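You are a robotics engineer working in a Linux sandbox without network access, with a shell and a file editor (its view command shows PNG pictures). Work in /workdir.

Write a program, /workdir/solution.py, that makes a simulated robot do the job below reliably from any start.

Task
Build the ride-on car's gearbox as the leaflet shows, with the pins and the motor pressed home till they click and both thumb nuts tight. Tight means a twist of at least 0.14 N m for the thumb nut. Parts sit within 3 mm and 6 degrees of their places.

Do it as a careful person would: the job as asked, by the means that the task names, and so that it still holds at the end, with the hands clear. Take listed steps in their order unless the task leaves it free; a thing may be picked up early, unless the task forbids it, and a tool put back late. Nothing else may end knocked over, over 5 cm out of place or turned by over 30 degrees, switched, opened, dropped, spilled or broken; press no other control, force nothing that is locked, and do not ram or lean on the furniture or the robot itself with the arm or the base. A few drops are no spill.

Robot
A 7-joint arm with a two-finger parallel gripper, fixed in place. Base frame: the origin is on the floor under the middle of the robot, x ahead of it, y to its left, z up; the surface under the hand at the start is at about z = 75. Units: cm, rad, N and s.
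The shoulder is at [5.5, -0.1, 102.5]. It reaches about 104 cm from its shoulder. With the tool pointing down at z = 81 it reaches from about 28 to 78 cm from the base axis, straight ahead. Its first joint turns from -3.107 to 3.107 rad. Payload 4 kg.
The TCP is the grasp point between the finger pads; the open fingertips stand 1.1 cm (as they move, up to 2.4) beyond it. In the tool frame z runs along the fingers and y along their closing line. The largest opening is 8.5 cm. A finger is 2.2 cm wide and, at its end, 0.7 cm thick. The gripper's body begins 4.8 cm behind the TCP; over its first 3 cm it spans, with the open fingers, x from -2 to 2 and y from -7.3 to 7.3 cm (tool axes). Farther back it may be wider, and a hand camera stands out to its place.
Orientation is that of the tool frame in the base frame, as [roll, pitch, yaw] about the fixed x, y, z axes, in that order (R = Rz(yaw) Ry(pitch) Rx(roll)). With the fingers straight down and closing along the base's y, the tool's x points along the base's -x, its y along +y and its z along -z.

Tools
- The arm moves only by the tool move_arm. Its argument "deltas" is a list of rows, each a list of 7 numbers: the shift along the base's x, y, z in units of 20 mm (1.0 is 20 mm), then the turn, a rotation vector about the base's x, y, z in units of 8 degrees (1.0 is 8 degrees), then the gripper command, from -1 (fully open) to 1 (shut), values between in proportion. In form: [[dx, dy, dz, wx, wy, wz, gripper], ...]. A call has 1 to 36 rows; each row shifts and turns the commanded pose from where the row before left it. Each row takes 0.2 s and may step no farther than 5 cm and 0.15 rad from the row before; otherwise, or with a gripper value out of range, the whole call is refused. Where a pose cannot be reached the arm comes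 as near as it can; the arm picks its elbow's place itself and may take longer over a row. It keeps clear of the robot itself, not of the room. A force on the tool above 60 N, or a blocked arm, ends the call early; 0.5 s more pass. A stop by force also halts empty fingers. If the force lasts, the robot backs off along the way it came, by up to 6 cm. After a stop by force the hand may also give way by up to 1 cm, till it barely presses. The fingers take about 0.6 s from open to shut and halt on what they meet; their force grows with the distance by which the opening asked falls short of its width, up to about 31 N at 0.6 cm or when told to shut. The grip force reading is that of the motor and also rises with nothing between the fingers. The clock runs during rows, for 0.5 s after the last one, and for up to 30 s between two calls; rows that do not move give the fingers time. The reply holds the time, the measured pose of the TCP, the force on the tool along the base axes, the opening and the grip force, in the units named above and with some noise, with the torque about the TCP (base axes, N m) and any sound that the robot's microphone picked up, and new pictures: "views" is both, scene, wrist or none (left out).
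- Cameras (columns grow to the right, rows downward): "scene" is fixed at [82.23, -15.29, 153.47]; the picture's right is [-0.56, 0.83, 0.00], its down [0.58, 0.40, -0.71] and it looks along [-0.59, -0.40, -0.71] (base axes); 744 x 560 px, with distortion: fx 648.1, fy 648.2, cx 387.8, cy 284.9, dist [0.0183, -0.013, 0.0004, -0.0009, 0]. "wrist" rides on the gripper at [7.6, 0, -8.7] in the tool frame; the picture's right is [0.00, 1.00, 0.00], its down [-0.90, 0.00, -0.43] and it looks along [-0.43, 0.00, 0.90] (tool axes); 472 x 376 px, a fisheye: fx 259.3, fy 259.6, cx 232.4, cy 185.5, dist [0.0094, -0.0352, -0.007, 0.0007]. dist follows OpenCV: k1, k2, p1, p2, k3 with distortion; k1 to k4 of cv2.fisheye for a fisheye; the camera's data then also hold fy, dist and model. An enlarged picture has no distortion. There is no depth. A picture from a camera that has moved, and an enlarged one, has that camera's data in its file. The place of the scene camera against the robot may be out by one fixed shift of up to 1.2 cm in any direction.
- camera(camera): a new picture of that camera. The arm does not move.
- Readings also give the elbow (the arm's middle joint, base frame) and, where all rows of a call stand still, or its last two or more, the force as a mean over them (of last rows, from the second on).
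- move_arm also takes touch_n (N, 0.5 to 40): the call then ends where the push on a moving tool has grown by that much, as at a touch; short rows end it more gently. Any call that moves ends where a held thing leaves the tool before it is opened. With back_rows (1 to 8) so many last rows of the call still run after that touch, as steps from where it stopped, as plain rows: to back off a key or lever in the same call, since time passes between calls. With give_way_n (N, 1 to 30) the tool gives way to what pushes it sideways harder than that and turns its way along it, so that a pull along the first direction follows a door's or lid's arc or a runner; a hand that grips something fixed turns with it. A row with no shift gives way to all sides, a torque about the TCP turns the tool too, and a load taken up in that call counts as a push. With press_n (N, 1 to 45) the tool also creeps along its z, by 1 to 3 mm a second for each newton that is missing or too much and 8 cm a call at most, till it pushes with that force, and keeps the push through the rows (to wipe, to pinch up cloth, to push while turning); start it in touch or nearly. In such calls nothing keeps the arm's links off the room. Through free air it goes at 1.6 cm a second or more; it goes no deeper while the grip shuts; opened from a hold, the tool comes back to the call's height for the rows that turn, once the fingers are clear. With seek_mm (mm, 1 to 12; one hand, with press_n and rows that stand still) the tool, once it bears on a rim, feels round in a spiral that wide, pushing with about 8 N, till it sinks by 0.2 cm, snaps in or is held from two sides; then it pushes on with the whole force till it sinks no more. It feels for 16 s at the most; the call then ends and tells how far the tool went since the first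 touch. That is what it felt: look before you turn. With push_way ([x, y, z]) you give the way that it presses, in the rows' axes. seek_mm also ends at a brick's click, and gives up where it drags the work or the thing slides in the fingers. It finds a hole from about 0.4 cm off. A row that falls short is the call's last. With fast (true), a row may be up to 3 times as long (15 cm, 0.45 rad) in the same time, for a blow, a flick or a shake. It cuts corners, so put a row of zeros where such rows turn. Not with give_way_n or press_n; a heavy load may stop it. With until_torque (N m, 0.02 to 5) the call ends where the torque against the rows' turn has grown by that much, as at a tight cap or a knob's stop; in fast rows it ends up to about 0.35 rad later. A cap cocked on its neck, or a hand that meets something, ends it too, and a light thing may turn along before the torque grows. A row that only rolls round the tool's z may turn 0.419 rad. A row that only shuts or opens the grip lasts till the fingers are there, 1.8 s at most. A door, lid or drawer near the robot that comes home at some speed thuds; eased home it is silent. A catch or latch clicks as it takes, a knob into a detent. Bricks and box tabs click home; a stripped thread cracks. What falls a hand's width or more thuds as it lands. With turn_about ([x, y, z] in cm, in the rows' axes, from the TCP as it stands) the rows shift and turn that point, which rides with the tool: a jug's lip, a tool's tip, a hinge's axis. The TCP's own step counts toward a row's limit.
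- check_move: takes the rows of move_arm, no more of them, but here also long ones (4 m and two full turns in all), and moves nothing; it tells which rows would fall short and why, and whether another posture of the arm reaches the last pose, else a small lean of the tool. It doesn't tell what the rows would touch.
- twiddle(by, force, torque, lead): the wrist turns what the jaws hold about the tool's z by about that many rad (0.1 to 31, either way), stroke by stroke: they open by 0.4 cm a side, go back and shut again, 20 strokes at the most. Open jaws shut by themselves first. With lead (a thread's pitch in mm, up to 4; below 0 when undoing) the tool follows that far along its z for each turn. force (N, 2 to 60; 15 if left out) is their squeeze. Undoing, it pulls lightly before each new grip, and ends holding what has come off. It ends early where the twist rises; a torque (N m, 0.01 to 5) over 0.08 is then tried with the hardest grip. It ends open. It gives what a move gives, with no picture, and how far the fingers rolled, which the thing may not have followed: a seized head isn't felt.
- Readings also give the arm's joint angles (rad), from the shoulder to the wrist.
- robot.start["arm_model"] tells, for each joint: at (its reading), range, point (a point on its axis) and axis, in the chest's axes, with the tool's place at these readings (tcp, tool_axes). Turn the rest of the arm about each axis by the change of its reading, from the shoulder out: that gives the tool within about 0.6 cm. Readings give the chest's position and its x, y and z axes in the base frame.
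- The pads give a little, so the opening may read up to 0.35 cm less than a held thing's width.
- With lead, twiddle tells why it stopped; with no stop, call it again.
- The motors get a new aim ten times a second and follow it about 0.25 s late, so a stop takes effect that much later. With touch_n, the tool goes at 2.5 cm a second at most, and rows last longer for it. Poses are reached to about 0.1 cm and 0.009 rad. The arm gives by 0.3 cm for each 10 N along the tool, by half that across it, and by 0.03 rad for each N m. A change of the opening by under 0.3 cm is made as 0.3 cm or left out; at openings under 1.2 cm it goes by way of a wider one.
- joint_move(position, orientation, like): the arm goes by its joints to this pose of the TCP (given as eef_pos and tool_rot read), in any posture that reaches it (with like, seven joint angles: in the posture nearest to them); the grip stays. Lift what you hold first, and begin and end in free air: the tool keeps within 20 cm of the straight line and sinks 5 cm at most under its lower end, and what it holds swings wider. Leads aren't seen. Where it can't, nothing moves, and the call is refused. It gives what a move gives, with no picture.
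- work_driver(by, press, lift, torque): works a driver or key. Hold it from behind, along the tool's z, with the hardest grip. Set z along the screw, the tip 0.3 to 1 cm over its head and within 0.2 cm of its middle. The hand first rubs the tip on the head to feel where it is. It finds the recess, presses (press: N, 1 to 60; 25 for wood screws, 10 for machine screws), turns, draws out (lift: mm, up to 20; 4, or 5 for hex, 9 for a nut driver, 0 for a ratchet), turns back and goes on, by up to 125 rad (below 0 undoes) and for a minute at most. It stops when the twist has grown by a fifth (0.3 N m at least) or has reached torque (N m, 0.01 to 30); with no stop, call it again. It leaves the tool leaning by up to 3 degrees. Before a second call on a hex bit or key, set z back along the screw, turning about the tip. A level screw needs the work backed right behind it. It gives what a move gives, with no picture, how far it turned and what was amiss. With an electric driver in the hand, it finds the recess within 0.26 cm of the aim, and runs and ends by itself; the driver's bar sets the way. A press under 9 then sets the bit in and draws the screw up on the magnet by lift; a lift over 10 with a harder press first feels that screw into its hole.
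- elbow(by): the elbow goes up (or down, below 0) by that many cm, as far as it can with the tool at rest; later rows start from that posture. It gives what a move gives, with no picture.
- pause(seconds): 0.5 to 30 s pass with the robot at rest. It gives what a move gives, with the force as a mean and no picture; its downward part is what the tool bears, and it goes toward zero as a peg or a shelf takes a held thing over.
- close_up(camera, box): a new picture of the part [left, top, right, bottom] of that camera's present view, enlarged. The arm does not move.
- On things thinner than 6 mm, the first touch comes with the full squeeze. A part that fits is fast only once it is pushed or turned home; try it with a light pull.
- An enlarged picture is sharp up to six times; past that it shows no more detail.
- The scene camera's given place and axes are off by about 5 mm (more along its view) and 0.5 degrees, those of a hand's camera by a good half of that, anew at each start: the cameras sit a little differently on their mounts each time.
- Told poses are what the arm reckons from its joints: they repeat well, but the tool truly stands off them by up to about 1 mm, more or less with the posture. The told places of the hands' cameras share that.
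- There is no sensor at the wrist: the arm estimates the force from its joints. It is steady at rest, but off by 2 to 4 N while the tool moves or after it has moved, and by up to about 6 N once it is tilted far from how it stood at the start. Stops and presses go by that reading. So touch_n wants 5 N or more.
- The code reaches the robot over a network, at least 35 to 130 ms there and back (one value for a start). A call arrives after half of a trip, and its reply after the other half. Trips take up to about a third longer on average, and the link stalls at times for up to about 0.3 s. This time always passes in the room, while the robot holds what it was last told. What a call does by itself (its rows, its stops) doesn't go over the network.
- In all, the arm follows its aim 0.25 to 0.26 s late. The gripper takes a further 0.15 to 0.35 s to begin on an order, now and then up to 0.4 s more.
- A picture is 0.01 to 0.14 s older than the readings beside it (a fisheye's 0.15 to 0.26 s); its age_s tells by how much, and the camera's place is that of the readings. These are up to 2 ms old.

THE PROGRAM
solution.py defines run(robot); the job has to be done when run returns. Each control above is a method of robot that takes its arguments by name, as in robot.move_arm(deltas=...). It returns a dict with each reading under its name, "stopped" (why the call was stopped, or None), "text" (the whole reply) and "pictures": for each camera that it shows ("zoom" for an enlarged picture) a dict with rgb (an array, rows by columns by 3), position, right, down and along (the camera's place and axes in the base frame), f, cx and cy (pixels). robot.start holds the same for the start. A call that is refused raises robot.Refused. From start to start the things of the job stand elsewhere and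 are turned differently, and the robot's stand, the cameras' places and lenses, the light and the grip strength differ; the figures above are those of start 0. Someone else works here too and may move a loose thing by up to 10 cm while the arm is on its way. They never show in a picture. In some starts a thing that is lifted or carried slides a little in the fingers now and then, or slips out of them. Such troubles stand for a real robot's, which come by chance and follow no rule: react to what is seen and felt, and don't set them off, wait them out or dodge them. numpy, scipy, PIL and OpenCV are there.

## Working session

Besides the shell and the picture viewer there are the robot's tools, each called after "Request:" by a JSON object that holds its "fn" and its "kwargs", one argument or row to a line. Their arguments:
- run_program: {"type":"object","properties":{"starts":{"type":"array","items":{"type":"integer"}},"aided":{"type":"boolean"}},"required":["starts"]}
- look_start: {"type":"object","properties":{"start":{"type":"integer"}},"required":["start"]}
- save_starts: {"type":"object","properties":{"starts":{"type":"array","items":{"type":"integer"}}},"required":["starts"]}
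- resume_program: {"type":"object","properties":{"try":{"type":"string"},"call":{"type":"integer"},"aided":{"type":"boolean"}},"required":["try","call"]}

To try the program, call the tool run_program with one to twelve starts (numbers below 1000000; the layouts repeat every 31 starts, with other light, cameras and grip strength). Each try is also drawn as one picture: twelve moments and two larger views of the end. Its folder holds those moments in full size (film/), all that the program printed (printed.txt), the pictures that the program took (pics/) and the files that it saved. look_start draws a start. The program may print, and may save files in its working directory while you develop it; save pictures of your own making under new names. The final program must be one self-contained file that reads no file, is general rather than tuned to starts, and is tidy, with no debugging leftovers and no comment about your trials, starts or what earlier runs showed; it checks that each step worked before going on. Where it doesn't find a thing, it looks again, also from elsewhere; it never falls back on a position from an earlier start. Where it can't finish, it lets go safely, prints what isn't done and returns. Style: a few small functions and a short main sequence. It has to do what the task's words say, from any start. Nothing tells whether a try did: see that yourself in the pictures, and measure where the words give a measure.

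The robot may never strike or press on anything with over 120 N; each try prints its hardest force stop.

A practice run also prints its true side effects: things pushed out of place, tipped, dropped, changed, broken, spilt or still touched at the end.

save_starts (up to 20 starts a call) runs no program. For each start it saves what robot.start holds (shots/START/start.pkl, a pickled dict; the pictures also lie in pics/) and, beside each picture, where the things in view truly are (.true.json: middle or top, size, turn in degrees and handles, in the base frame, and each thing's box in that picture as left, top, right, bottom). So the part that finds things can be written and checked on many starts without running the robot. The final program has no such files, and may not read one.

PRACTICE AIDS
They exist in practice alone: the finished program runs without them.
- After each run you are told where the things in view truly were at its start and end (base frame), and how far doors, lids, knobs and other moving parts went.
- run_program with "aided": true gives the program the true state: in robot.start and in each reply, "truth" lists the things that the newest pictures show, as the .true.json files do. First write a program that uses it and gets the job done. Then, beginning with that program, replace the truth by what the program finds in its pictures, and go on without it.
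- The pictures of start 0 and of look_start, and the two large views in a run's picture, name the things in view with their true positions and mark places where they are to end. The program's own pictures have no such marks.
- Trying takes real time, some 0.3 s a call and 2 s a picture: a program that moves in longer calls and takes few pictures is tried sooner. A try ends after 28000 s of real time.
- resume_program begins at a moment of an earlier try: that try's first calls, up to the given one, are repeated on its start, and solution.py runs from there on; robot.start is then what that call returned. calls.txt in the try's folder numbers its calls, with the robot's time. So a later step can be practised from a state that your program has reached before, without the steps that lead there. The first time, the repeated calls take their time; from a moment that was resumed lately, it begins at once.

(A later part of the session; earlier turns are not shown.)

```bash
cd /workdir; cat dev/src/2_vision.py
```

```text
# ---------------------------------------------------------------- matching models to pictures

# Spreads: how far a pose may be off, as three shifts and three turns.
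LOOSE = (1, 1, 1, .3, .3, .3)
LEVEL = (1, 1, .03, .001, .001, .1)
FIXED = (.08, .08, .03, .002, .002, .004)
STANDING = (.12, .12, .04, .01, .01, .01)
IN_HAND = (.15, .04, .12, .008, .03, .008)
SCENE_SHIFT = (.15, .15, .05, .0002, .0002, .0002)
STILL = (1e-4,) * 6
ANY_TILT = (0, 12, 25, 38, 52, 66, 78, 90, 105, 120, 135, 150, 165, 180)
FOUND = .55     # the agreement at which a thing counts as seen
PLAIN = .68     # and at which a close inspection leaves no doubt


def visible(points, eye, placed, margin=-.015):
    """Which points none of the placed shapes, grown by a margin, hides from the eye."""
    seen = np.ones(len(points), bool)
    for shape, place in placed:
        local, lens = apply(inv(place), points), point(inv(place), eye)
        rays = (lens - local) / norm(lens - local, axis=1)[:, None]
        near = seen & (norm(np.cross(shape.centre - local, rays), axis=1) < shape.radius)
        if near.any():
            seen[near] = ~shape.hides(local[near], lens, -margin)
    return seen


class Camera:
    """A camera's error: its pose is the true one in the frame of the told one."""

    def __init__(self):
        self.pose, self.wood = np.eye(4), np.array(WOOD)


class View:
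    """An enlarged picture, with the camera and the hand as they stood."""

    def __init__(self, picture, camera, tool, opening):
        self.picture, self.camera, self.tool = picture, camera, tool
        axes = np.c_[picture['right'], picture['down'], picture['along']]
        self.told = pose(picture['position'], Rotation.from_matrix(axes).as_rotvec())
        self.hand = hand_shape(round(min(opening, 8.5), 1))
        self.log = np.log(picture['rgb'].astype(np.float32) + 8)
        self.size = np.array(self.log.shape[1::-1])

    @property
    def pose(self):
        return self.told @ self.camera.pose

    def project(self, points):
        """The pixels of points, and the centimetres that a pixel spans there."""
        local, picture = apply(inv(self.pose), np.atleast_2d(points)), self.picture
        scale = np.maximum(local[:, 2], 1) / picture['f']
        return local[:, :2] / scale[:, None] + [picture['cx'], picture['cy']], scale

    def covers(self, pixels, margin=3):
        return ((pixels > margin) & (pixels < self.size - 1 - margin)).all(-1)

    def edges(self, shape, place, others):
        """A placed shape's edge points that show here, with their normals in the picture."""
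        eye = point(inv(place), self.pose[:3, 3])
        local = shape.edges(eye)
        local = local[~shape.hides(local[:, :3], eye)]
        points = apply(place, local[:, :3])
        pixels, _ = self.project(points)
        tangents = self.project(apply(place, local[:, :3] + .01 * local[:, 3:]))[0] - pixels
        normals = tangents[:, ::-1] * [1, -1] / (norm(tangents, axis=1)[:, None] + 1e-9)
        placed, eye = [(body.shape, body.where(self.tool)) for body in others], self.pose[:3, 3]
        shown = (self.covers(pixels) & visible(points, eye, placed)
                 & visible(points, eye, [(self.hand, self.tool)], margin=.08))
        return local[shown, :3], normals[shown]


def chroma(log):
    return np.stack([log[..., 0] - log[..., 1], log[..., 2] - log[..., 1], log.mean(-1)], -1)


def likeness(log, colour, camera):
    """How much each pixel is like a colour, from 0 to 1."""
    misses = (chroma(log) - camera.wood - colour.mean) / colour.spread
    return np.exp(-.5 * np.sum(misses ** 2, -1)).astype(np.float32)


def sample(image, pixels):
    x, y = np.moveaxis(pixels, -1, 0).astype(np.float32)
    return cv2.remap(image, x, y, cv2.INTER_LINEAR, borderMode=cv2.BORDER_REPLICATE)


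class Patch:
    """A part of a picture at a shape's grain, on which poses of that shape are scored."""
    WAYS = 12

    def __init__(self, view, shape, centre, reach, others):
        (middle,), (scale,) = view.project(centre)
        self.view, self.shape, self.others = view, shape, others
        self.grain = max(shape.grain, scale)
        self.step, self.slack = self.grain / scale, int(1.3 * reach / self.grain) + 1
        cells = np.arange(2 * (int(1.25 * shape.radius / self.grain) + self.slack) + 7)
        self.corner = middle - cells.mean() * self.step
        pixels = self.corner + self.step * np.stack(np.meshgrid(cells, cells), -1)
        log = sample(cv2.GaussianBlur(view.log, (0, 0), max(.7, self.step / 2)), pixels)
        inside = view.covers(pixels, 1)
        self.colour = likeness(log, shape.colour, view.camera) * inside if shape.colour else None
        dy, dx = np.gradient(log, axis=(0, 1))
        slopes = np.array([norm(dx * np.cos(a) + dy * np.sin(a), axis=2) for a in circle(self.WAYS) / 2])
        steepest = slopes.max(0) + 1e-6
        lines = (slopes / steepest) ** 8 * steepest ** 2 / (steepest ** 2 + .03 ** 2) * inside
        lines = np.array([cv2.GaussianBlur(line, (0, 0), .9) for line in lines], np.float32)
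        self.lines = sliding_window_view(lines - lines.mean(0), (2 * self.slack + 1,) * 2, (1, 2))

    def cells(self, points):
        return np.round((self.view.project(points)[0] - self.corner) / self.step).astype(np.int32)

    def edge_scores(self, place):
        """How well the shown edge points lie on lines, at each shift of the picture."""
        local, normals = self.view.edges(self.shape, place, self.others)
        x, y = np.clip(self.cells(apply(place, local)) - self.slack, 0, self.lines.shape[1] - 1).T
        ways = np.round(np.arctan2(normals[:, 1], normals[:, 0]) / np.pi * self.WAYS).astype(int)
        total = np.zeros(self.lines.shape[3:], np.float32)
        for cell in zip(ways % self.WAYS, y, x):
            total += self.lines[cell]
        return 3 * (total - .05 * len(x)) / (len(x) / 2 + .3 * len(self.shape.rims) + 20)

    def colour_scores(self, place):
        """The shape's colour inside its outline less that just outside, at each shift."""
        whole, paint = np.zeros((2, *self.colour.shape), np.uint8)
        for painted, hull in self.shape.hulls:
            corners = cv2.convexHull(self.cells(apply(place, hull)))
            for mask in (whole, paint)[:1 + painted]:
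                cv2.fillConvexPoly(mask, corners, 1)
        band = cv2.dilate(whole, np.ones((7, 7))) - whole
        kernel = np.float32(paint / (paint.sum() + 1) - band / (band.sum() + 1))
        inner = slice(self.slack, -self.slack)
        return cv2.matchTemplate(self.colour.astype(np.float32), kernel[inner, inner], cv2.TM_CCORR)

    def scores(self, place):
        return self.edge_scores(place) + (0 if self.colour is None else .5 * self.colour_scores(place))

    def score(self, place):
        return self.scores(place)[self.slack, self.slack]


def match_edges(view, body, others, reach):
    """A body's edge points and their normals, with the pixels of the edges found near them."""
    place = body.where(view.tool)
    local, normals = view.edges(body.shape, place, others)
    if not len(local):
        return local, normals, normals
    pixels, scale = view.project(apply(place, local))
    span = max(2, reach / scale.mean())
    steps = np.linspace(-span, span, 25)
    image = cv2.GaussianBlur(view.log, (0, 0), max(.9, span / 7))
    profiles = sample(image, pixels[:, None] + steps[:, None] * normals[:, None])
    slopes = norm(np.gradient(profiles, axis=1), axis=2)
    left, middle, right = slopes[:, :-2], slopes[:, 1:-1], slopes[:, 2:]
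    peaks = (middle > left) & (middle >= right) & (middle > .006)
    best = np.argmax(peaks * np.sqrt(middle) * np.exp(-(steps[1:-1] / span) ** 2), 1)
    rows = np.arange(len(best))
    exact = steps[1:-1] + span / 24 * (left - right) / np.minimum(left - 2 * middle + right, -1e-9)
    found = peaks[rows, best]
    return local[found], normals[found], (pixels + exact[rows, best, None] * normals)[found]


def match_whole(view, body, others, reach):
    """The same, from the shift of the picture at which the whole body fits best."""
    place = body.where(view.tool)
    local, normals = view.edges(body.shape, place, others)
    patch = Patch(view, body.shape, point(place, body.shape.centre), reach, others)
    shift = np.array(cv2.minMaxLoc(np.float32(patch.scores(place)))[3]) - patch.slack
    return local, normals, view.project(apply(place, local))[0] + shift * patch.step


def edge_equations(view, body, match, free, tolerance):
    """Weighted misses of matched edge points, and their derivatives by the free poses."""
    local, normals, targets = match
    place, camera = body.where(view.tool), view.pose
    points = apply(place, local)
    pixels, scale = view.project(points)
    misses = np.sum((targets - pixels) * normals, 1) * scale
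    seen = apply(inv(camera), points)
    slopes = np.c_[normals, -np.sum(normals * seen[:, :2], 1) / seen[:, 2]] @ camera[:3, :3].T
    rows = np.zeros((len(points), len(free), 6))
    for thing, sign, frame, origin in ((body, 1, body.frame(view.tool), place),
                                       (view.camera, -1, view.told, camera)):
        if thing in free:
            moments = np.cross(points - origin[:3, 3], slopes)
            rows[:, free.index(thing)] = sign * np.c_[slopes @ frame[:3, :3], moments @ frame[:3, :3]]
    variance = (.015 ** 2 + (.3 * scale) ** 2) * max(1, len(points) / 12)
    weights = (variance * (1 + (misses / tolerance) ** 2) ** 2) ** -.5
    return np.c_[rows.reshape(len(points), 6 * len(free)), misses] * weights[:, None]


def fit(views, spreads, world, jump=0, reaches=(.25, .15, .1, .07, .05, .05)):
    """Moves bodies and cameras, each within its spread, till the edges lie on the pictures'."""
    free = list(spreads)
    starts, firmness = [thing.pose for thing in free], 1 / np.concatenate(list(spreads.values()))
    pairs = [(view, body) for view in views for body in free if isinstance(body, Body)]
    for match, reach in [(match_whole, jump)] * (jump > 0) + [(match_edges, r) for r in reaches]:
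        matches = [match(view, body, [b for b in world if b is not body], reach) for view, body in pairs]
        for _ in range(4):
            strain = np.concatenate([difference(s, thing.pose) for s, thing in zip(starts, free)])
            system = np.concatenate(
                [np.c_[np.diag(firmness), -strain * firmness]]
                + [edge_equations(*pair, found, free, reach / 2) for pair, found in zip(pairs, matches)])
            steps = np.linalg.lstsq(system[:, :-1], system[:, -1], rcond=None)[0]
            for thing, step in zip(free, steps.reshape(-1, 6)):
                thing.pose = nudged(thing.pose, step)


def agreement(views, body, world):
    """How well the pictures bear out a body's pose."""
    others, scores = [b for b in world if b is not body], []
    for view in views:
        place = body.where(view.tool)
        scores.append(Patch(view, body.shape, point(place, body.shape.centre), 0, others).score(place))
    return np.mean(scores)


def search(views, body, world, guesses, reach, rise=0, spread=LOOSE, axes=np.eye(3)):
    """Puts a body at the best pose near one of the guesses and tells how well that agrees.

    The guesses are shifted by up to reach along the first two axes, and by up to rise along the third.
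    """
    shape, others = body.shape, [b for b in world if b is not body]
    centre = point(guesses, shape.centre).mean(0)
    patches = [Patch(view, shape, centre, np.hypot(reach, rise) + 1, others) for view in views]
    grain = min(patch.grain for patch in patches)
    level = np.arange(-reach, reach + 1e-6, grain * 1.3)
    shifts = grid(level, level, np.linspace(-rise, rise, 2 * round(rise / grain / 3) + 1)) @ axes.T
    cells = [np.clip(p.cells(centre + shifts) - p.cells(centre) + p.slack, 0, 2 * p.slack).T for p in patches]
    peaks = []
    for guess in guesses:
        total = sum(patch.scores(guess)[y, x] for patch, (x, y) in zip(patches, cells))
        peaks.append((total.max(), pose(shifts[total.argmax()]) @ guess))
    tried, results = [], []
    for _, place in sorted(peaks, key=lambda peak: -peak[0]):
        axis = place[:3, 2 if shape.symmetric else 0]
        if len(tried) < 5 and all(axis @ other < .9 for other in tried):
            tried.append(axis)
            body.pose = inv(body.frame(views[0].tool)) @ place
            fit(views, {body: spread}, world, reaches=grain * np.array([3, 2, 1.5, 1, .7]))
            results.append((np.mean([patch.score(body.where(views[0].tool)) for patch in patches]), body.pose))
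    score, body.pose = max(results, key=lambda result: result[0])
    return score


def straighten(views, body, world):
    """Stands a body upright if the pictures bear that out about as well as its lean."""
    leaning, score = body.pose, agreement(views, body, world)
    top = pose(point(leaning, body.shape.hull[:, 2].max() * Z))
    body.pose = top @ pose(turn=swing(leaning[:3, 2], Z)) @ inv(top) @ leaning
    fit(views, {body: (.3, .3, .3, .002, .002, .05)}, world)
    if agreement(views, body, world) < .93 * score:
        body.pose = leaning


def resting_poses(shape, spot, tilts=ANY_TILT):
    """The ways in which a shape may lie with its middle over a spot on the board or the table."""
    if shape.symmetric:
        turns = np.concatenate([about(Z, circle(round(23 * np.sin(angle)) + 1)) @ about(Y, angle)
                                for angle in np.radians(tilts)])
    else:
        turns = about(Z, circle(60))
    places = np.r_[spot[:2], 0] - point(turns, shape.centre)
    places[:, 2] = BOARD_Z - BOARD_THICKNESS / 2 - apply(turns, shape.hull)[..., 2].min(1)
    return pose(places) @ turns


def colour_spots(view, shape, frame, extent, known=()):
    """Where the picture has lone patches of a shape's colour and size, on a plane of the frame.

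    Patches that lie on the fingers or on a known thing count for less.
    """
    image = likeness(cv2.GaussianBlur(view.log, (0, 0), 1), shape.colour, view.camera)
    free = np.ones_like(image)
    for hull in [apply(body.pose, hull) for body in known for _, hull in body.shape.hulls] + [
            apply(view.tool, hull) for _, hull in view.hand.hulls[:6]]:
        cv2.fillConvexPoly(free, cv2.convexHull(np.int32(view.project(hull)[0])), .25)
    paint = np.ptp(np.concatenate([hull for painted, hull in shape.hulls if painted]), axis=0)
    cell = paint.max() / 22
    xs, ys = (np.arange(low, high, cell) for low, high in extent)
    points = apply(frame, grid(xs, ys, [shape.centre[2]]))
    pixels = view.project(points)[0].reshape(len(xs), len(ys), 2)
    plane = sample(image * cv2.erode(free, np.ones((5, 5))), pixels) * np.float32(view.covers(pixels))
    plane = cv2.GaussianBlur(plane, (0, 0), paint[1] / 4.5 / cell)
    halo = cv2.circle(np.zeros((41, 41), np.uint8), (20, 20), 20, 1)
    blobs = ((plane - cv2.dilate(plane, halo)) * (plane == cv2.dilate(plane, np.ones((9, 9))))).ravel()
    return [(blobs[i], points[i]) for i in np.argsort(-blobs)[:8] if blobs[i] > .02]
```

```bash
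cd /workdir; cat dev/src/3_arm.py; cat dev/hooks.py
```

```text
# ---------------------------------------------------------------- the arm

SHOULDER = np.array([6, 0, 102.5])
UPPER_ARM, FOREARM, HAND = 42.08, 31.44, 30.95
LENS = np.array([7.63, 0, -8.68])
LENS_POSE = pose(LENS) @ about(Y, -.4448) @ about(Z, np.pi / 2)
SAFE_Z = BOARD_Z + 8.4      # above the studs and all that stands on the board
GIVE = .06                  # cm for each N with which the tool bears down
ROOM = 3.0                  # a gap this wide counts as free


def wrist_of(tools):
    return point(tools, (0, 0, -HAND)) - SHOULDER


def heading_of(vectors):
    return np.arctan2(vectors[..., 1], vectors[..., 0])


def strain(tools):
    """How awkward tool poses are for the arm with its elbow up; infinite out of reach."""
    wrist = wrist_of(tools)
    span = norm(wrist, axis=-1)
    cosine = (span ** 2 + FOREARM ** 2 - UPPER_ARM ** 2) / (2 * span * FOREARM)
    slope = np.arccos(wrist[..., 2] / span) + np.arccos(np.clip(cosine, -1, 1))
    hand = inv(about(Z, heading_of(wrist)) @ about(Y, slope)) @ tools
    roll = np.arctan(hand[..., 1, 2] / (hand[..., 0, 2] + 1e-9))
    hand = about(Z, -roll) @ hand
    bend = np.arctan2(hand[..., 0, 2], hand[..., 2, 2])
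    twist = heading_of(-(about(Y, -bend) @ hand)[..., 0])
    reached = ((span > 26.3) & (span < 71.7) & (abs(bend) < 1.9) & (abs(twist) < 2.7)
               & (norm((tools[..., :3, 3] - SHOULDER)[..., :2], axis=-1) > 20))
    cost = .05 * twist ** 4 / 4 + .4 * roll ** 2 + 2 * np.maximum(.35 - bend, 0) + .2 * np.maximum(span - 68, 0)
    return np.where(reached, cost, np.inf)


def posture(tool):
    """A tool pose as position, lean, and twist against the arm's heading."""
    lean = swing(-Z, tool[:3, 2])
    twist = heading_of((pose(turn=-lean) @ tool)[:, 0]) - heading_of(wrist_of(tool))
    return np.r_[tool[:3, 3], lean, (twist + np.pi) % (2 * np.pi) - np.pi]


def tools_at(postures):
    """The tool poses of postures, drawn in or pushed out to where the arm reaches."""
    tools = pose(postures[:, :3], postures[:, 3:6]) @ DOWN
    wrist = wrist_of(tools)
    flat, rise = norm(wrist[:, :2], axis=1), wrist[:, 2]
    wanted = np.clip(flat, np.sqrt(np.maximum(26 ** 2 - rise ** 2, 225)), np.sqrt(72 ** 2 - rise ** 2))
    tools[:, :2, 3] += wrist[:, :2] * (wanted / flat - 1)[:, None]
    return tools @ about(Z, -heading_of(wrist) - postures[:, 6])


def eased(change, step):
    """Fractions of a move that starts and ends gently, in rows of about step at the most."""
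    rows = int(1.5 * max(norm(change[:3]) / step, norm(change[3:]) / .13)) + 1
    return (1 - np.cos(np.linspace(0, np.pi, rows + 1)[1:, None])) / 2


def leg(start, end):
    return start + eased(end - start, 3.5) * (end - start)


def clearance(points, tools, bodies):
    """For each tool pose, the least gap between points that ride with it and the bodies."""
    cloud = apply(tools, points)
    gaps = np.full(cloud.shape[:-1], ROOM)
    for body in bodies:
        near = norm(cloud - body.centre, axis=-1) < body.shape.radius + ROOM
        gaps[near] = np.minimum(gaps[near], body.distance(cloud[near]))
    return gaps.min(-1)


def crowding(gaps, least=.1):
    return np.where(gaps > least, .3 / np.maximum(gaps, least) - .3 / ROOM, np.inf)


class Arm:
    """The robot, with the pose that it was last told, what it holds and its cameras."""

    def __init__(self, robot):
        self.robot, self.lenses = robot, robot.start['pictures']
        self.cameras = {'wrist': Camera(), 'scene': Camera()}
        self.load, self.opening, self.clicked = None, 8.5, False
        self.read(robot.start)
        self.aim = self.tool

    def read(self, reply):
        self.reply, self.width = reply, reply['grip_width']
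        self.tool = pose(reply['eef_pos'], Rotation.from_euler('xyz', reply['tool_rot']).as_rotvec())
        self.clicked |= 'snap' in reply['text']

    @property
    def lag(self):
        """How far the tool stands above where it was told to go."""
        return self.tool[2, 3] - self.aim[2, 3]

    @property
    def bearing(self):
        """The force with which the tool bears down, by how much the arm gives."""
        return self.lag / GIVE

    def call(self, control, **arguments):
        """Uses a control that moves the arm by itself; tells why it stopped."""
        self.read(getattr(self.robot, control)(**arguments))
        self.aim = self.tool
        return self.reply['stopped'] or ''

    def follow(self, path, hold=1, **options):
        """Goes through tool poses; tells whether a touch ended the move early."""
        steps, last = [], self.aim
        for target in list(path) + [path[-1]] * hold:
            change, last = difference(last, target), target
            count = int(max(norm(change[:3]) / 4.8, norm(change[3:]) / .145)) + 1
            steps += [change / count] * count
        for first in range(0, len(steps), 36):
            rows = [[*(step[:3] / 2), *np.degrees(step[3:] / 8), 1 - self.opening / 4.25]
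                    for step in steps[first:first + 36]]
            self.read(self.robot.move_arm(deltas=np.array(rows).tolist(), **options))
            if self.reply['stopped']:
                break
        stopped = self.reply['stopped'] or ''
        self.aim = self.tool if stopped else last
        if self.load and (self.width < .2 or 'left the tool' in stopped):
            self.let_go(fall=self.load.where(self.tool)[2, 3] - BOARD_Z)
            raise Setback('it slipped out of the fingers')
        if stopped and 'as much as was ask' not in stopped:
            raise Setback(stopped)
        return bool(stopped)

    def glide(self, target, step=1.0, **options):
        """Goes straight to a pose."""
        change = difference(self.aim, target)
        return self.follow([nudged(self.aim, part * change) for part in eased(change, step)], **options)

    def grip(self, opening):
        self.opening = min(opening, 8.5)
        self.follow([self.aim], hold=2)

    def let_go(self, fall=0):
        self.load.pose, self.load.held, self.load = raised(self.load.where(self.tool), -fall), False, None

    def outline(self):
        """Points on the hand and on what it holds, in the tool frame."""
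        points = hand_shape(round(min(max(self.width, self.opening), 8.5), 1)).skin
        return np.r_[points, apply(self.load.pose, self.load.shape.skin)] if self.load else points

    def travel(self, target, obstacles):
        """Goes to a pose: straight if it is close by, else up, over the things on the board and down."""
        if norm(difference(self.aim, target) * [1, 1, 0, 8, 8, 8]) < 1:
            self.glide(target)
        else:
            self.follow([*self.route(target, obstacles), target])
        miss = norm(difference(self.tool, target) * np.repeat([1, 15], 3))
        if miss > .17:
            self.aim = self.tool
            if miss > .6:
                raise Setback('the arm did not get there')
            self.glide(target)

    def route(self, target, obstacles):
        start, end, points = posture(self.aim), posture(target), self.outline()
        start[6] += 2 * np.pi * round((self.reply['joint angles'][6] - start[6]) / (2 * np.pi))
        routes = []
        for extra, power in ((0, 1), (0, 3), (0, .4), (8, 1), (8, 3), (8, .4), (18, 1)):
            parts = np.r_[[[0]], eased(end - start, 3.5)]
            over = start + (end - start) * parts ** np.repeat([1, power], [3, 4])
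            lowest = apply(tools_at(over), points)[..., 2].min(1)
            over[:, 2] += np.maximum(SAFE_Z + extra - lowest, 0)
            routes.append((clearance(points, tools_at(over), obstacles).min(), over))
            if routes[-1][0] > 1:
                break
        over = max(routes, key=lambda route: route[0])[1]
        return tools_at(np.r_[leg(start, over[0]), over[1:], leg(over[-1], end)])

    def settle(self, target, local):
        """Goes to a pose, and repeats small moves till a point of the tool frame is right over its place."""
        wanted = point(target, local)
        for attempt in range(6):
            self.glide(target, step=.4, hold=0)
            miss = (wanted - point(self.tool, local)) * [1, 1, 0]
            if norm(miss) < .03 + .005 * attempt:
                break
            target = pose(.7 * miss) @ target
        self.aim = raised(self.aim, self.lag)

    def eye(self, name, tool):
        """The true pose of a camera."""
        lens = self.lenses[name]
        axes = Rotation.from_matrix(np.c_[lens['right'], lens['down'], lens['along']]).as_rotvec()
        return (tool @ LENS_POSE if name == 'wrist' else pose(lens['position'], axes)) @ self.cameras[name].pose

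    def zoom(self, name, target, half):
        """An enlarged picture round a point, in a list that is empty if the camera does not cover it."""
        lens, local = self.lenses[name], point(inv(self.eye(name, self.tool)), target)
        off_axis = np.arctan2(norm(local[:2]), local[2])
        spread = off_axis if name == 'wrist' else np.tan(min(off_axis, 1.5))
        pixel = [lens['cx'], lens['cy']] + lens['f'] * spread * local[:2] / (norm(local[:2]) + 1e-9)
        size, half = lens['rgb'].shape[1::-1], max(20, lens['f'] * np.arctan(half / norm(local)))
        low, high = np.clip(pixel - half, 0, size), np.clip(pixel + half, 0, size)
        if (high - low).min() < 25:
            return []
        picture = self.robot.close_up(camera=name, box=np.r_[low, high].astype(int).tolist())['pictures']['zoom']
        return [View(picture, self.cameras[name], self.tool, self.width)]




# ================= dev hooks =================
import os, sys, time, pickle, functools, traceback
DEV = dict(calls=0, n=0, cell=None, truth={}, depth=0)
def rd(x, k=2): return np.round(np.asarray(x, float), k).tolist()
def log(*a):
    c = DEV['cell']; print('%6.0f #%d' % (c.arm.reply['clock'] if c else 0, DEV['calls']), ' ' * DEV['depth'], *a, file=DEV['log'], flush=True)
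class Rec:
    def __init__(s, r): s.r = r; s.start = r.start; s.Refused = r.Refused
    def __getattr__(s, n):
        def f(**k):
            DEV['calls'] += 1
            try: r = getattr(s.r, n)(**k)
            except s.Refused as e: log('REFUSED', n, e); raise
            if 'truth' in r:
                for name in {t['name'] for t in r['truth']}: DEV['truth'][name] = (DEV['calls'], [t for t in r['truth'] if t['name'] == name])
                print(DEV['calls'], [(t['name'], t.get('centre'), t.get('tilt'), t.get('yaw')) for t in r['truth']], file=DEV['tf'], flush=True)
            if n != 'close_up':
                ex = [l for l in r['text'].split('\n') if l and not l.startswith(("joints allow", 'clock', 'eef_pos', 'tool_rot', 'force:', 'wrist_torque', 'grip_width', 'grasp_force', 'joint ang', 'elbow', 'chest', 'mean force'))]
                print('%6.0f #%d' % (r['clock'], DEV['calls']), n, len(k.get('deltas', [])), r['eef_pos'], 'F', r['force'], 'w', r['grip_width'], 'q', rd(r['joint angles'], 1), ex, file=DEV['raw'], flush=True)
                for l in ex:
                    if 'as much as was ask' not in l and 'strokes' not in l: log('!', l[:230])
            return r
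        return f
def state(cell):
    return dict(bodies={b.name: (None if b.pose is None else b.pose.copy(), b.held) for b in [cell.board, cell.fittings, cell.case, cell.leaflet] + cell.parts},
                cams={n: (c.pose.copy(), c.wood.copy()) for n, c in cell.arm.cameras.items()}, todo=[p.name for p in cell.to_do], aim=cell.arm.aim, opening=cell.arm.opening, lenses={n: {**l, 'rgb': np.zeros(l['rgb'].shape[:2] + (0,))} for n, l in cell.arm.lenses.items()}, reply={k: v for k, v in cell.arm.reply.items() if k != 'pictures'})
def restore(cell, st):
    B = {b.name: b for b in [cell.board, cell.fittings, cell.case, cell.leaflet] + cell.parts}
    for n, (p, h) in st['bodies'].items():
        B[n].pose, B[n].held = p, h
        if h: cell.arm.load = B[n]
    for n, (p, w) in st['cams'].items(): cell.arm.cameras[n].pose, cell.arm.cameras[n].wood = p, w
    cell.to_do = [B[n] for n in st['todo']]; cell.arm.aim = st['aim']; cell.arm.opening = st['opening']; cell.arm.lenses = st['lenses']
    return B
def save(name, obj):
    pickle.dump(obj, open(name + '.pkl', 'wb'))
_zoom = Arm.zoom
def zoom(self, name, target, half):
    vs = _zoom(self, name, target, half)
    for v in vs:
        v.id = DEV['calls']; p = dict(v.picture); p['rgb'] = cv2.imencode('.png', p['rgb'])[1]
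        save('v%04d' % v.id, dict(picture=p, name=name, tool=self.tool, width=self.width))
    return vs
Arm.zoom = zoom
_follow = Arm.follow
def follow(self, path, hold=1, **k):
    r = _follow(self, path, hold, **k); print('       dev', rd(difference(self.aim, self.tool)[:3]), rd(np.degrees(difference(self.aim, self.tool)[3:]), 1), file=DEV['raw'], flush=True); return r
Arm.follow = follow
def local(b):
    c = DEV['cell']
    if b.pose is None: return 'None'
    if b.held: return 'hand %s ax %s' % (rd(b.pose[:3, 3]), rd(b.pose[:3, 2], 3))
    T = b.pose if b is c.case or c.case.pose is None else inv(c.case.pose) @ b.pose
    return '%s t%.1f y%.1f' % (rd(T[:3, 3]), np.degrees(tilt(T)), np.degrees(heading_of(T[:, 0] if not b.shape.symmetric or b.seat is None else T[:, 2])))
def truth(b):
    c = DEV['cell']; key = ''.join(x for x in b.name if not x.isdigit()).strip(); T = [(n, t) for k, (n, ts) in DEV['truth'].items() if k.endswith(key) for t in ts if 'centre' in t]
    if not T or b.pose is None: return ''
    W = b.where(c.arm.tool); m = point(W, b.shape.centre); n, t = min(T, key=lambda x: norm(x[1]['centre'] - m))
    return 'ERR@%d %s tilt %.0f/%s' % (n, rd(m - t['centre'], 1), np.degrees(tilt(W)), t.get('tilt'))
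_fit = fit
def fit(views, spreads, world, **k):
    c = DEV['cell']
    if DEV.get('insearch') or c is None: return _fit(views, spreads, world, **k)
    before = state(c); old = {t: t.pose for t in spreads}; _fit(views, spreads, world, **k); DEV['n'] += 1
    nm = lambda t: t.name if isinstance(t, Body) else [n for n, x in c.arm.cameras.items() if x is t][0]
    save('f%03d' % DEV['n'], dict(kind='fit', views=[v.id for v in views], spreads={nm(t): s for t, s in spreads.items()}, k=k, before=before, after=state(c)))
    log('fit%d' % DEV['n'], [v.id for v in views], ' | '.join('%s d%s r%.1f' % (nm(t), rd(difference(old[t], t.pose)[:3]), np.degrees(norm(difference(old[t], t.pose)[3:]))) + (' a%s' % rd([agreement([v], t, world) for v in views]) if isinstance(t, Body) and t.shape is not BOARD else '') for t in spreads))
_search = search
def search(views, body, world, guesses, reach, rise=0, **k):
    c = DEV['cell']; before = state(c); DEV['insearch'] = 1; t = time.time()
    try: s = _search(views, body, world, guesses, reach, rise, **k)
    finally: DEV['insearch'] = 0
    DEV['n'] += 1
    save('f%03d' % DEV['n'], dict(kind='search', views=[v.id for v in views], body=body.name, guesses=guesses, reach=reach, rise=rise, k=k, before=before, after=state(c), score=s))
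    log('search%d' % DEV['n'], body.name, [v.id for v in views], 'score %.2f' % s, local(body), '%.1fs' % (time.time() - t))
    return s
def traced(name, show=None):
    f = globals()[name]
    def g(*a, **k):
        t = time.time()
        try: r = f(*a, **k)
        except Setback as e: log(name, 'SETBACK', e); raise
        if show: log(name, show(r, *a), '(%.0fs)' % (time.time() - t) if time.time() - t > 3 and name in ('choose_grasp', 'survey') else '')
        return r
    globals()[name] = g
def gtxt(r, cell, part):
    T = part.pose @ r.tool
    return '%s cost %.2f lean %.0f slant %.0f w %.1f at %s twist %.0f' % (part.name, r.cost, np.degrees(np.pi - tilt(r.tool)), np.degrees(np.pi - tilt(T)), r.width, rd(r.tool[:3, 3]), np.degrees(posture(T)[6]))
traced('choose_grasp', gtxt)
traced('lower', lambda r, arm, part, d, f: '%.2f of %.2f off %s lag %.2f F %s%s' % (r, d, rd((part.where(arm.tool)[:3, 3] - mouth_of(part))[:2]), arm.lag, arm.reply['force'], ' CLICK' * arm.clicked))
traced('dragging', lambda r, c, p: r)
traced('measure_gap', lambda r, c, p, v: local(p) + ' ' + truth(p))
traced('inspect', lambda r, c, p: '%s %s %s %s' % (r, p.name, local(p), truth(p)))
traced('check', lambda r, c, p: '%s left %.2f off %s' % (local(p), p.seat.travel - depth_of(p, None), rd((p.pose[:3, 3] - mouth_of(p))[:2])) + ' ' + truth(p))
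traced('pick', lambda r, c, p: 'w %.2f %s' % (c.arm.width, local(p)))
traced('set_down', lambda r, c, p: local(p))
traced('measure_case', lambda r, c: '%s %s he %s' % (r, local(c.case), rd(difference(np.eye(4), c.arm.cameras['wrist'].pose), 3)))
traced('survey', lambda r, c, v, p: p.name + ' ' + str([None if x is None else rd(point(inv(c.case.pose), x[:3, 3]), 0) for x in r[:4]]))
traced('attempt', lambda r, c, p: '%s %s' % (p.name, 'HOME' if r else 'not home'))
_install = install
def install(cell, part):
    save('s_%s' % part.name.replace(' ', ''), state(cell)); log('=====', part.name)
    if part.name == OPT.get('stop'): raise Setback('dev stop')
    _install(cell, part)
_Cell = Cell
def Cell(robot):
    if OPT.get('resume'): robot.start = {**robot.start, 'pictures': {}}
    DEV['cell'] = _Cell(robot); return DEV['cell']
_prepare = prepare
def prepare(cell):
    if OPT.get('resume'): restore(cell, pickle.load(open(OPT['resume'], 'rb')))
    else: _prepare(cell)
_run = run
def run(robot):
    DEV['log'] = open('log.txt', 'w'); DEV['raw'] = open('raw.txt', 'w'); DEV['tf'] = open('truth.txt', 'w'); t = time.time()
    try: _run(Rec(robot))
    except Exception: log(traceback.format_exc()); raise
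    finally: log('end, real %.0f s' % (time.time() - t), 'TODO', [p.name for p in DEV['cell'].to_do]); save('s_end', state(DEV['cell']))
```

```bash
cd /workdir; sed -n 1,330p dev/src/4_job.py
```

```text
# ---------------------------------------------------------------- the things of the job

# A part starts to go in with its origin at the mouth, a point of the base. It is measured at
# the height hover, has caught at the depth bite, for which it may take some force, and is
# home at the depth travel.
Seat = namedtuple('Seat', 'base mouth travel bite hover force', defaults=(.3, .7, 5))
Grasp = namedtuple('Grasp', 'tool width cost')

PLAY = 1.3      # how much wider than a part the fingers open
MISSES = [(0, 0)] * 3 + [(r * np.cos(a), r * np.sin(a)) for r, a in grid([.1, .18], 2 * circle(5))]


class Cell:
    """The arm and what is known of the things round it."""

    def __init__(self, robot):
        self.arm = Arm(robot)
        self.board, self.fittings = Body('board', BOARD), Body('fittings', FITTINGS)
        self.case, self.leaflet = Body('case', CASE), Body('leaflet', LEAFLET)
        self.pins = [Body(f'pin {n + 1}', PIN, Seat(self.case, boss, boss[2] - .3, .3, 1.3, 15))
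                     for n, boss in enumerate(BOSSES)]
        gears = [Body(name, shape, Seat(pin, (0, 0, 5.2), 5.5 - boss[2]))
                 for (name, shape), pin, boss in zip(GEARS.items(), self.pins, BOSSES)]
        cover = Body('cover', COVER, Seat(self.case, (0, 0, 3.68), 1.55, .4))
        nuts = [Body(f'thumb nut {n + 1}', NUT, Seat(self.case, (*stud, 7.1), 1.2))
                for n, stud in enumerate(STUDS)]
        motor = Body('motor', MOTOR, Seat(cover, (*MOTOR_AXIS, 3.77), 1.85, 1.0, 1.4))
        self.parts = [*self.pins, *gears, cover, *nuts, motor]
        self.to_do, self.misses, self.luck = list(self.parts), 0, np.random.default_rng(0)

    @property
    def world(self):
        return [body for body in (self.board, self.fittings, self.case, self.leaflet, *self.parts)
                if body.pose is not None]

    def obstacles(self, *but):
        return [body for body in self.world if not body.held and body not in but]

    def go(self, target):
        self.arm.travel(target, self.obstacles())


def mouth_of(part):
    return point(part.seat.base.pose, part.seat.mouth)


def depth_of(part, tool):
    return mouth_of(part)[2] - part.where(tool)[2, 3]


def engaged(part):
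    """Whether a part that is not held stands in its seat, if not yet home."""
    return (norm((part.pose[:3, 3] - mouth_of(part))[:2]) < .3 and tilt(part.pose) < .1
            and part.seat.bite - .15 < depth_of(part, None) < part.seat.travel + .4)


def at_home(part):
    return engaged(part) and depth_of(part, None) > part.seat.travel - .22


# ---------------------------------------------------------------- finding things

def viewpoints(target, distance, twists, leans):
    """Tool poses from which the wrist camera sees a point, clear above the fingers."""
    twist, lean = grid(twists, leans).T
    turns = about(Z, heading_of(target - SHOULDER)) @ about(Y, -lean) @ about(Z, twist) @ DOWN
    return pose(target - point(turns, LENS + distance * np.array([-.2, 0, .98]))) @ turns


def look(cell, target, distance, half, sides=(0,), twists=np.arange(-2, 2.1, .5), slant=0):
    """Wrist pictures of a point, taken about from above and from places side by side."""
    tools = viewpoints(target, distance, twists, np.arange(-.6, 1, .1))
    stations = tools[:, None] @ pose(np.multiply.outer(sides, Y))
    rays = tools[:, :3, :3] @ [-.2, 0, .98]
    outward = np.arcsin(rays[:, :2] @ (target - SHOULDER)[:2] / norm((target - SHOULDER)[:2]))
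    gaps = clearance(cell.arm.outline(), stations, cell.obstacles())
    cost = (strain(stations) + crowding(gaps, 1)).max(1) + 4 * (outward - slant) ** 2 + .1 * abs(
        np.array([posture(tool)[6] for tool in tools]))
    if not np.isfinite(cost.min()):
        raise Setback('there is no place to look from')
    views = []
    for station in stations[cost.argmin()]:
        cell.go(station)
        views += cell.arm.zoom('wrist', target, half)
    return views


def spot_case(cell):
    """Finds the case roughly in the scene camera's picture."""
    arm, case = cell.arm, cell.case
    view, = arm.zoom('scene', point(arm.eye('scene', None), 100 * Z), 200)
    results = [(0, None)]
    for _, spot in colour_spots(view, CASE, pose(BOARD_Z * Z), ((-40, 80), (-80, 80))):
        if 28 < norm((spot - SHOULDER)[:2]) < 72:
            guesses = raised(resting_poses(CASE, spot), BOARD_THICKNESS / 2)
            results.append((search([view], case, [], guesses, 4, spread=LEVEL), case.pose))
    score, case.pose = max(results, key=lambda result: result[0])
    return score > FOUND / 2


def measure_case(cell):
    """Measures the case, and with it the wrist camera's error, from four sides."""
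    case, camera, centre = cell.case, cell.arm.cameras['wrist'], cell.case.centre - 2 * Z
    views = look(cell, centre, 30, 13, twists=[0])
    if search(views, case, [], case.pose @ about(Z, circle(2)), 3, spread=LEVEL) < FOUND:
        return False
    centre, rough, results = case.centre - 2 * Z, case.pose, []
    for twist, distance, slant in ((-1.6, 22, 0), (1.6, 22, 0), (0, 22, -.35)):
        views += look(cell, centre, distance, 10.5, twists=[twist], slant=slant)
    for depth in (-.8, -.4, 0, .4, .8):
        case.pose, camera.pose = rough, pose(depth * Z)
        fit(views, {case: LEVEL, camera: (.3, .3, .3, .01, .01, .01)}, [case], jump=1.2)
        results.append((agreement(views, case, [case]), case.pose, camera.pose))
    score, case.pose, camera.pose = max(results, key=lambda result: result[0])
    return score > FOUND


def find_case(cell):
    """Finds the case; where the arm may hide it, swings the arm aside and looks again."""
    arm, start = cell.arm, posture(cell.arm.tool)
    arm.call('elbow', by=30)
    for turn in (.7, -.7, 0):
        if spot_case(cell) and measure_case(cell):
            cell.board.pose = cell.fittings.pose = cell.case.pose
            return
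        cell.case.pose = None
        heading = heading_of(start[:3] - SHOULDER) + turn
        cell.go(about(Z, heading) @ pose((38, 0, 108)) @ DOWN)
    raise Setback('the case was not found')


def overview(cell, shift=0):
    """Wrist pictures that cover the board and its surroundings."""
    stations = apply(cell.board.pose, grid(np.array([-33, -11, 11, 33]) + shift, [2], [0]))
    return [view for station in stations for view in look(cell, station, 42, 25)]


def measure_bench(cell, views):
    """Measures the board, its colour, the scene camera's error and the leaflet."""
    arm, board = cell.arm, cell.board
    fit(views, {board: (.3, .3, .01, .001, .001, .02)}, cell.world, reaches=(.5, .3, .2))
    cell.fittings.pose = board.pose
    scene = arm.zoom('scene', board.pose[:3, 3], 45)
    wood = apply(board.pose, grid(np.arange(-30, 30), np.arange(-12, 12), [0]))
    for group in (views, scene):
        colours = [sample(view.log, view.project(wood)[0][None])[0, view.covers(view.project(wood)[0])]
                   for view in group]
        group[0].camera.wood = np.median(chroma(np.concatenate(colours)), 0)
    fit(scene + arm.zoom('scene', cell.case.centre, 11),
        {cell.case: STILL, scene[0].camera: (.8, .8, .8, .01, .01, .01)}, cell.world, jump=2.5)
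    guess = board.pose @ pose((16, 17.5, -BOARD_THICKNESS), (1.067, 0, 0))
    cell.leaflet.pose = guess
    search(scene + views, cell.leaflet, cell.world, guess[None], 14, spread=(3, 3, .3, .05, .02, .05))


def examine(cell, part, views, spot, reaches, tilts=ANY_TILT):
    """Searches pictures for a part near a spot, on the bench or on top of the gearbox."""
    for reach in reaches:
        guesses, rise = resting_poses(part.shape, spot, tilts), 1.0
        if (abs(point(inv(cell.case.pose), spot)[:2]) < np.add((8.5, 4), reach)).all():
            guesses, rise = raised(guesses, 4), 4.8
        score, spot = search(views, part, cell.world, guesses, reach, rise), part.centre
    if part.shape is PIN and part.pose[:3, 2] @ (SHOULDER + 90 * Z - spot) < 0:
        part.pose = part.pose @ pose(2 * PIN.centre) @ DOWN     # its two ends are alike
    return score


def astray(cell, spot):
    """How far a spot is from the board and the strip of table round it."""
    return max(0, *abs(point(inv(cell.board.pose), spot)[:2] - (0, 1.5)) - (37, 17))


def doubt(cell, part):
    """How much it speaks against a pose that it is taken, lies in another thing or is far off."""
    skin, others = apply(part.pose, part.shape.skin), cell.obstacles(part, part.seat.base)
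    sunk = -min(body.distance(skin).min() for body in others)
    taken = any(body.shape is part.shape and norm(body.centre - part.centre) < 1 for body in others)
    return 9 * taken + .6 * max(0, sunk - .5) + .1 * astray(cell, part.centre)


def leads(cell, views, part):
    """The spots that have a part's colour, each after its strength, the strongest first."""
    known, found = cell.obstacles(part, cell.board), []
    blobs = [blob for view in views
             for blob in colour_spots(view, part.shape, cell.board.pose, ((-50, 50), (-26, 28)), known)]
    for strength, spot in sorted(blobs, key=lambda blob: -blob[0]):
        if astray(cell, spot) < 5 and all(norm(spot - other) > max(2, part.shape.radius) for _, other in found):
            found.append((strength, spot))
    return found[:6]


def survey(cell, views, part):
    """The rough poses in which pictures from afar may show a part, the likeliest first."""
    found, part.pose = [(FOUND, None)], None
    for strength, spot in leads(cell, views, part):
        if max(score for score, _ in found) > 1.1 + 2 * strength:
            break
        near = sorted(views, key=lambda view: norm(view.project(spot)[0] - view.size / 2))
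        near = near[:1 + near[1].covers(near[1].project(spot)[0][0], 30)]
        score = examine(cell, part, near, spot, [4.5, 2] if part.shape is MOTOR else [2 + part.shape.radius / 3])
        found.append((score + 2 * strength - doubt(cell, part), part.pose))
    return [place for _, place in sorted(found, key=lambda result: -result[0])]


def inspect(cell, part):
    """Measures a part from close by; tells whether it is still about where it was."""
    spot, size = part.centre, part.shape.radius
    views = [view for sides, slant in (((0,), .65), ((-10, 10), .25))
             for view in look(cell, spot, 21 + size / 2, size + 2.5, sides, slant=slant)]
    if examine(cell, part, views, spot, [2]) - doubt(cell, part) < PLAIN:
        return False
    fit(views, {part: (.3, .3, .3, .1, .1, .1)}, cell.world, reaches=(.1, .07, .05, .05))
    if tilt(part.pose) < .2:
        straighten(views, part, cell.world)
    return True


def whereabouts(cell, part):
    """Rough poses for a part: where it was last seen, then by its colour, then from a close search."""
    last = cell.case.centre if part.pose is None else part.centre
    yield part.pose
    if part.shape.colour:
        yield from survey(cell, overview(cell), part)[:3]
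    tiles = apply(cell.board.pose, grid(np.arange(-36, 37, 12), [-11, 1, 13], [0]))
    for tile in sorted(tiles, key=lambda tile: norm(tile - last)):
        part.pose = None
        views = look(cell, tile, 30, 11, sides=(-8, 8), slant=.1)
        if examine(cell, part, views, tile, [6.5, 2], (0, 40, 66, 90)) - doubt(cell, part) > FOUND:
            yield part.pose


def find(cell, part):
    for part.pose in whereabouts(cell, part):
        if part.pose is not None and inspect(cell, part):
            return
    part.pose = None
    raise Setback('it was not found')


# ---------------------------------------------------------------- choosing grasps

def pad_fit(handle, leans):
    """Shifts of the pads against a handle's middle, and for each lean how poorly they hold it."""
    across, depth = grid(np.arange(-.8, .81, .2), np.arange(-.4, 1.6, .05)).T
    length = handle.high - handle.low
    line = np.linspace(-length / 2, length / 2, 40)[:, None, None]
    x, z = line * np.sin(leans)[:, None] - across, -line * np.cos(leans)[:, None] - depth
    held = np.mean((abs(x) < 1.08) & (z < 0) & (z > -3.7), 0)
    cost = 3 * (1 - held) + .6 * abs(across) + .5 * abs(depth - length / 2)
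    return np.c_[across, 0 * across, depth - fingertip(handle.width)], np.where(held * length > .22, cost, np.inf)


def grasps(cell, part):
    """The grasps, as tool poses in the part's frame, that the arm can make where it lies."""
    leans, found = np.radians(np.arange(-144, 145, 6)), []
    for handle in part.shape.handles:
        shifts, pad_cost = pad_fit(handle, leans)
        half, tip = (handle.width + PLAY) / 2, fingertip(handle.width)
        fingers = grid([-1.1, 0, 1.1], [-half - .7, -half, half, half + .7], tip - np.arange(0, 2.1, .5))
        tips = grid([-1.1, 1.1], [-half - .7, 0, half + .7], [tip])
        middle = pose((handle.x, handle.y, (handle.low + handle.high) / 2))
        frames = middle @ about(Z, handle.headings)[:, None] @ DOWN @ about(Y, leans)
        gaps = part.shape.distance(apply(frames[0, :, None] @ pose(shifts), fingers)).min(-1)
        pad_cost[gaps < .13] = np.inf
        slant = np.pi - tilt(part.pose @ frames)
        usable = (slant < 1.1) & np.isfinite(strain(part.pose @ frames) + pad_cost.min(1))
        for heading, lean in zip(*np.nonzero(usable)):
            tools = frames[heading, lean] @ pose(shifts)
            cost = np.where(clearance(tips, part.pose @ tools, [cell.board]) > .1, pad_cost[lean], np.inf)
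            found.append(Grasp(tools[cost.argmin()], handle.width, cost.min() + handle.cost
                               + 2.5 * abs(leans[lean]) + .6 * slant[heading, lean] ** 2))
    return [grasp for grasp in found if np.isfinite(grasp.cost)]


def approach_cost(cell, part, grasp):
    """What it costs to come in to a grasp and to lift the part from there."""
    hand, tool = hand_shape(round(min(grasp.width + PLAY, 8.5), 1)).skin, part.pose @ grasp.tool
    tools = np.r_[tool @ pose(np.outer([0, -2, -4], Z)), [raised(tool, 3)]]
    gaps = clearance(hand, tools, cell.obstacles(part, cell.board))
    body = clearance(hand[hand[:, 2] < -1.5], tools[:1], [part, cell.board])
    return (strain(tools) + crowding(np.minimum(gaps, body - .3))).max()


def best_seating(cell, part, held, width):
    """The cost and the turn about the upright of the best way to bring a held part home."""
    turns = about(Z, circle(24) if part.shape.symmetric else circle(1))
    homes = pose(mouth_of(part) - part.seat.travel * Z - cell.case.pose[:3, 3]) @ cell.case.pose @ turns
    tools, hand = homes @ inv(held), hand_shape(round(min(width + .8, 8.5), 1)).skin
    gaps = np.minimum(*clearance(hand, raised(tools, [[0], [2]]), cell.obstacles(part)))
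    scene = cell.arm.eye('scene', None)[:3, 3] - mouth_of(part)
    facing = np.cos(heading_of(tools[:, :3, 0]) - heading_of(scene))
    cost = strain(raised(tools, [[0], [8]])).max(0) + crowding(gaps) + .8 * np.maximum(facing + .4, 0)
    return cost.min(), turns[cost.argmin()]


def choose_grasp(cell, part):
    """The best grasp from which the part can go in, else the best to set it down anew with."""
    best, seatings = Grasp(None, 0, np.inf), {}
    for grasp in sorted(grasps(cell, part), key=lambda grasp: grasp.cost):
        held = inv(grasp.tool)
        kind = tuple(held[:3, 2 * part.shape.symmetric:].round(2).flat)
        if grasp.cost > best.cost:
            break
        if kind not in seatings:
            seatings[kind] = min(best_seating(cell, part, held, grasp.width)[0], 6)
        cost = grasp.cost + seatings[kind] + cell.luck.random() * cell.misses / 3
        if cost < best.cost:
            grasp = grasp._replace(cost=cost + approach_cost(cell, part, grasp))
            best = min(best, grasp, key=lambda grasp: grasp.cost)
    if best.tool is None:
        raise Setback('the hand cannot get at it')
    return best


# ---------------------------------------------------------------- handling

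def pick(cell, part):
    """Takes a part, after a last look at whether it is still there."""
    arm, grasp = cell.arm, choose_grasp(cell, part)
    arm.opening = min(grasp.width + PLAY, 8.5)
    cell.go(part.pose @ grasp.tool @ pose(-4 * Z))
    views = arm.zoom('wrist', part.centre, part.shape.radius + 1)
    fit(views, {part: (.15, .15, .04, .01, .01, .01)}, cell.world)
    if agreement(views, part, cell.world) < FOUND:
        raise Setback('it is no longer there')
    target = part.pose @ grasp.tool
    arm.glide(target, step=.45, touch_n=7)
    if norm(arm.tool[:3, 3] - target[:3, 3]) > .3:
        raise Setback('the fingers met something')
    arm.grip(0)
```

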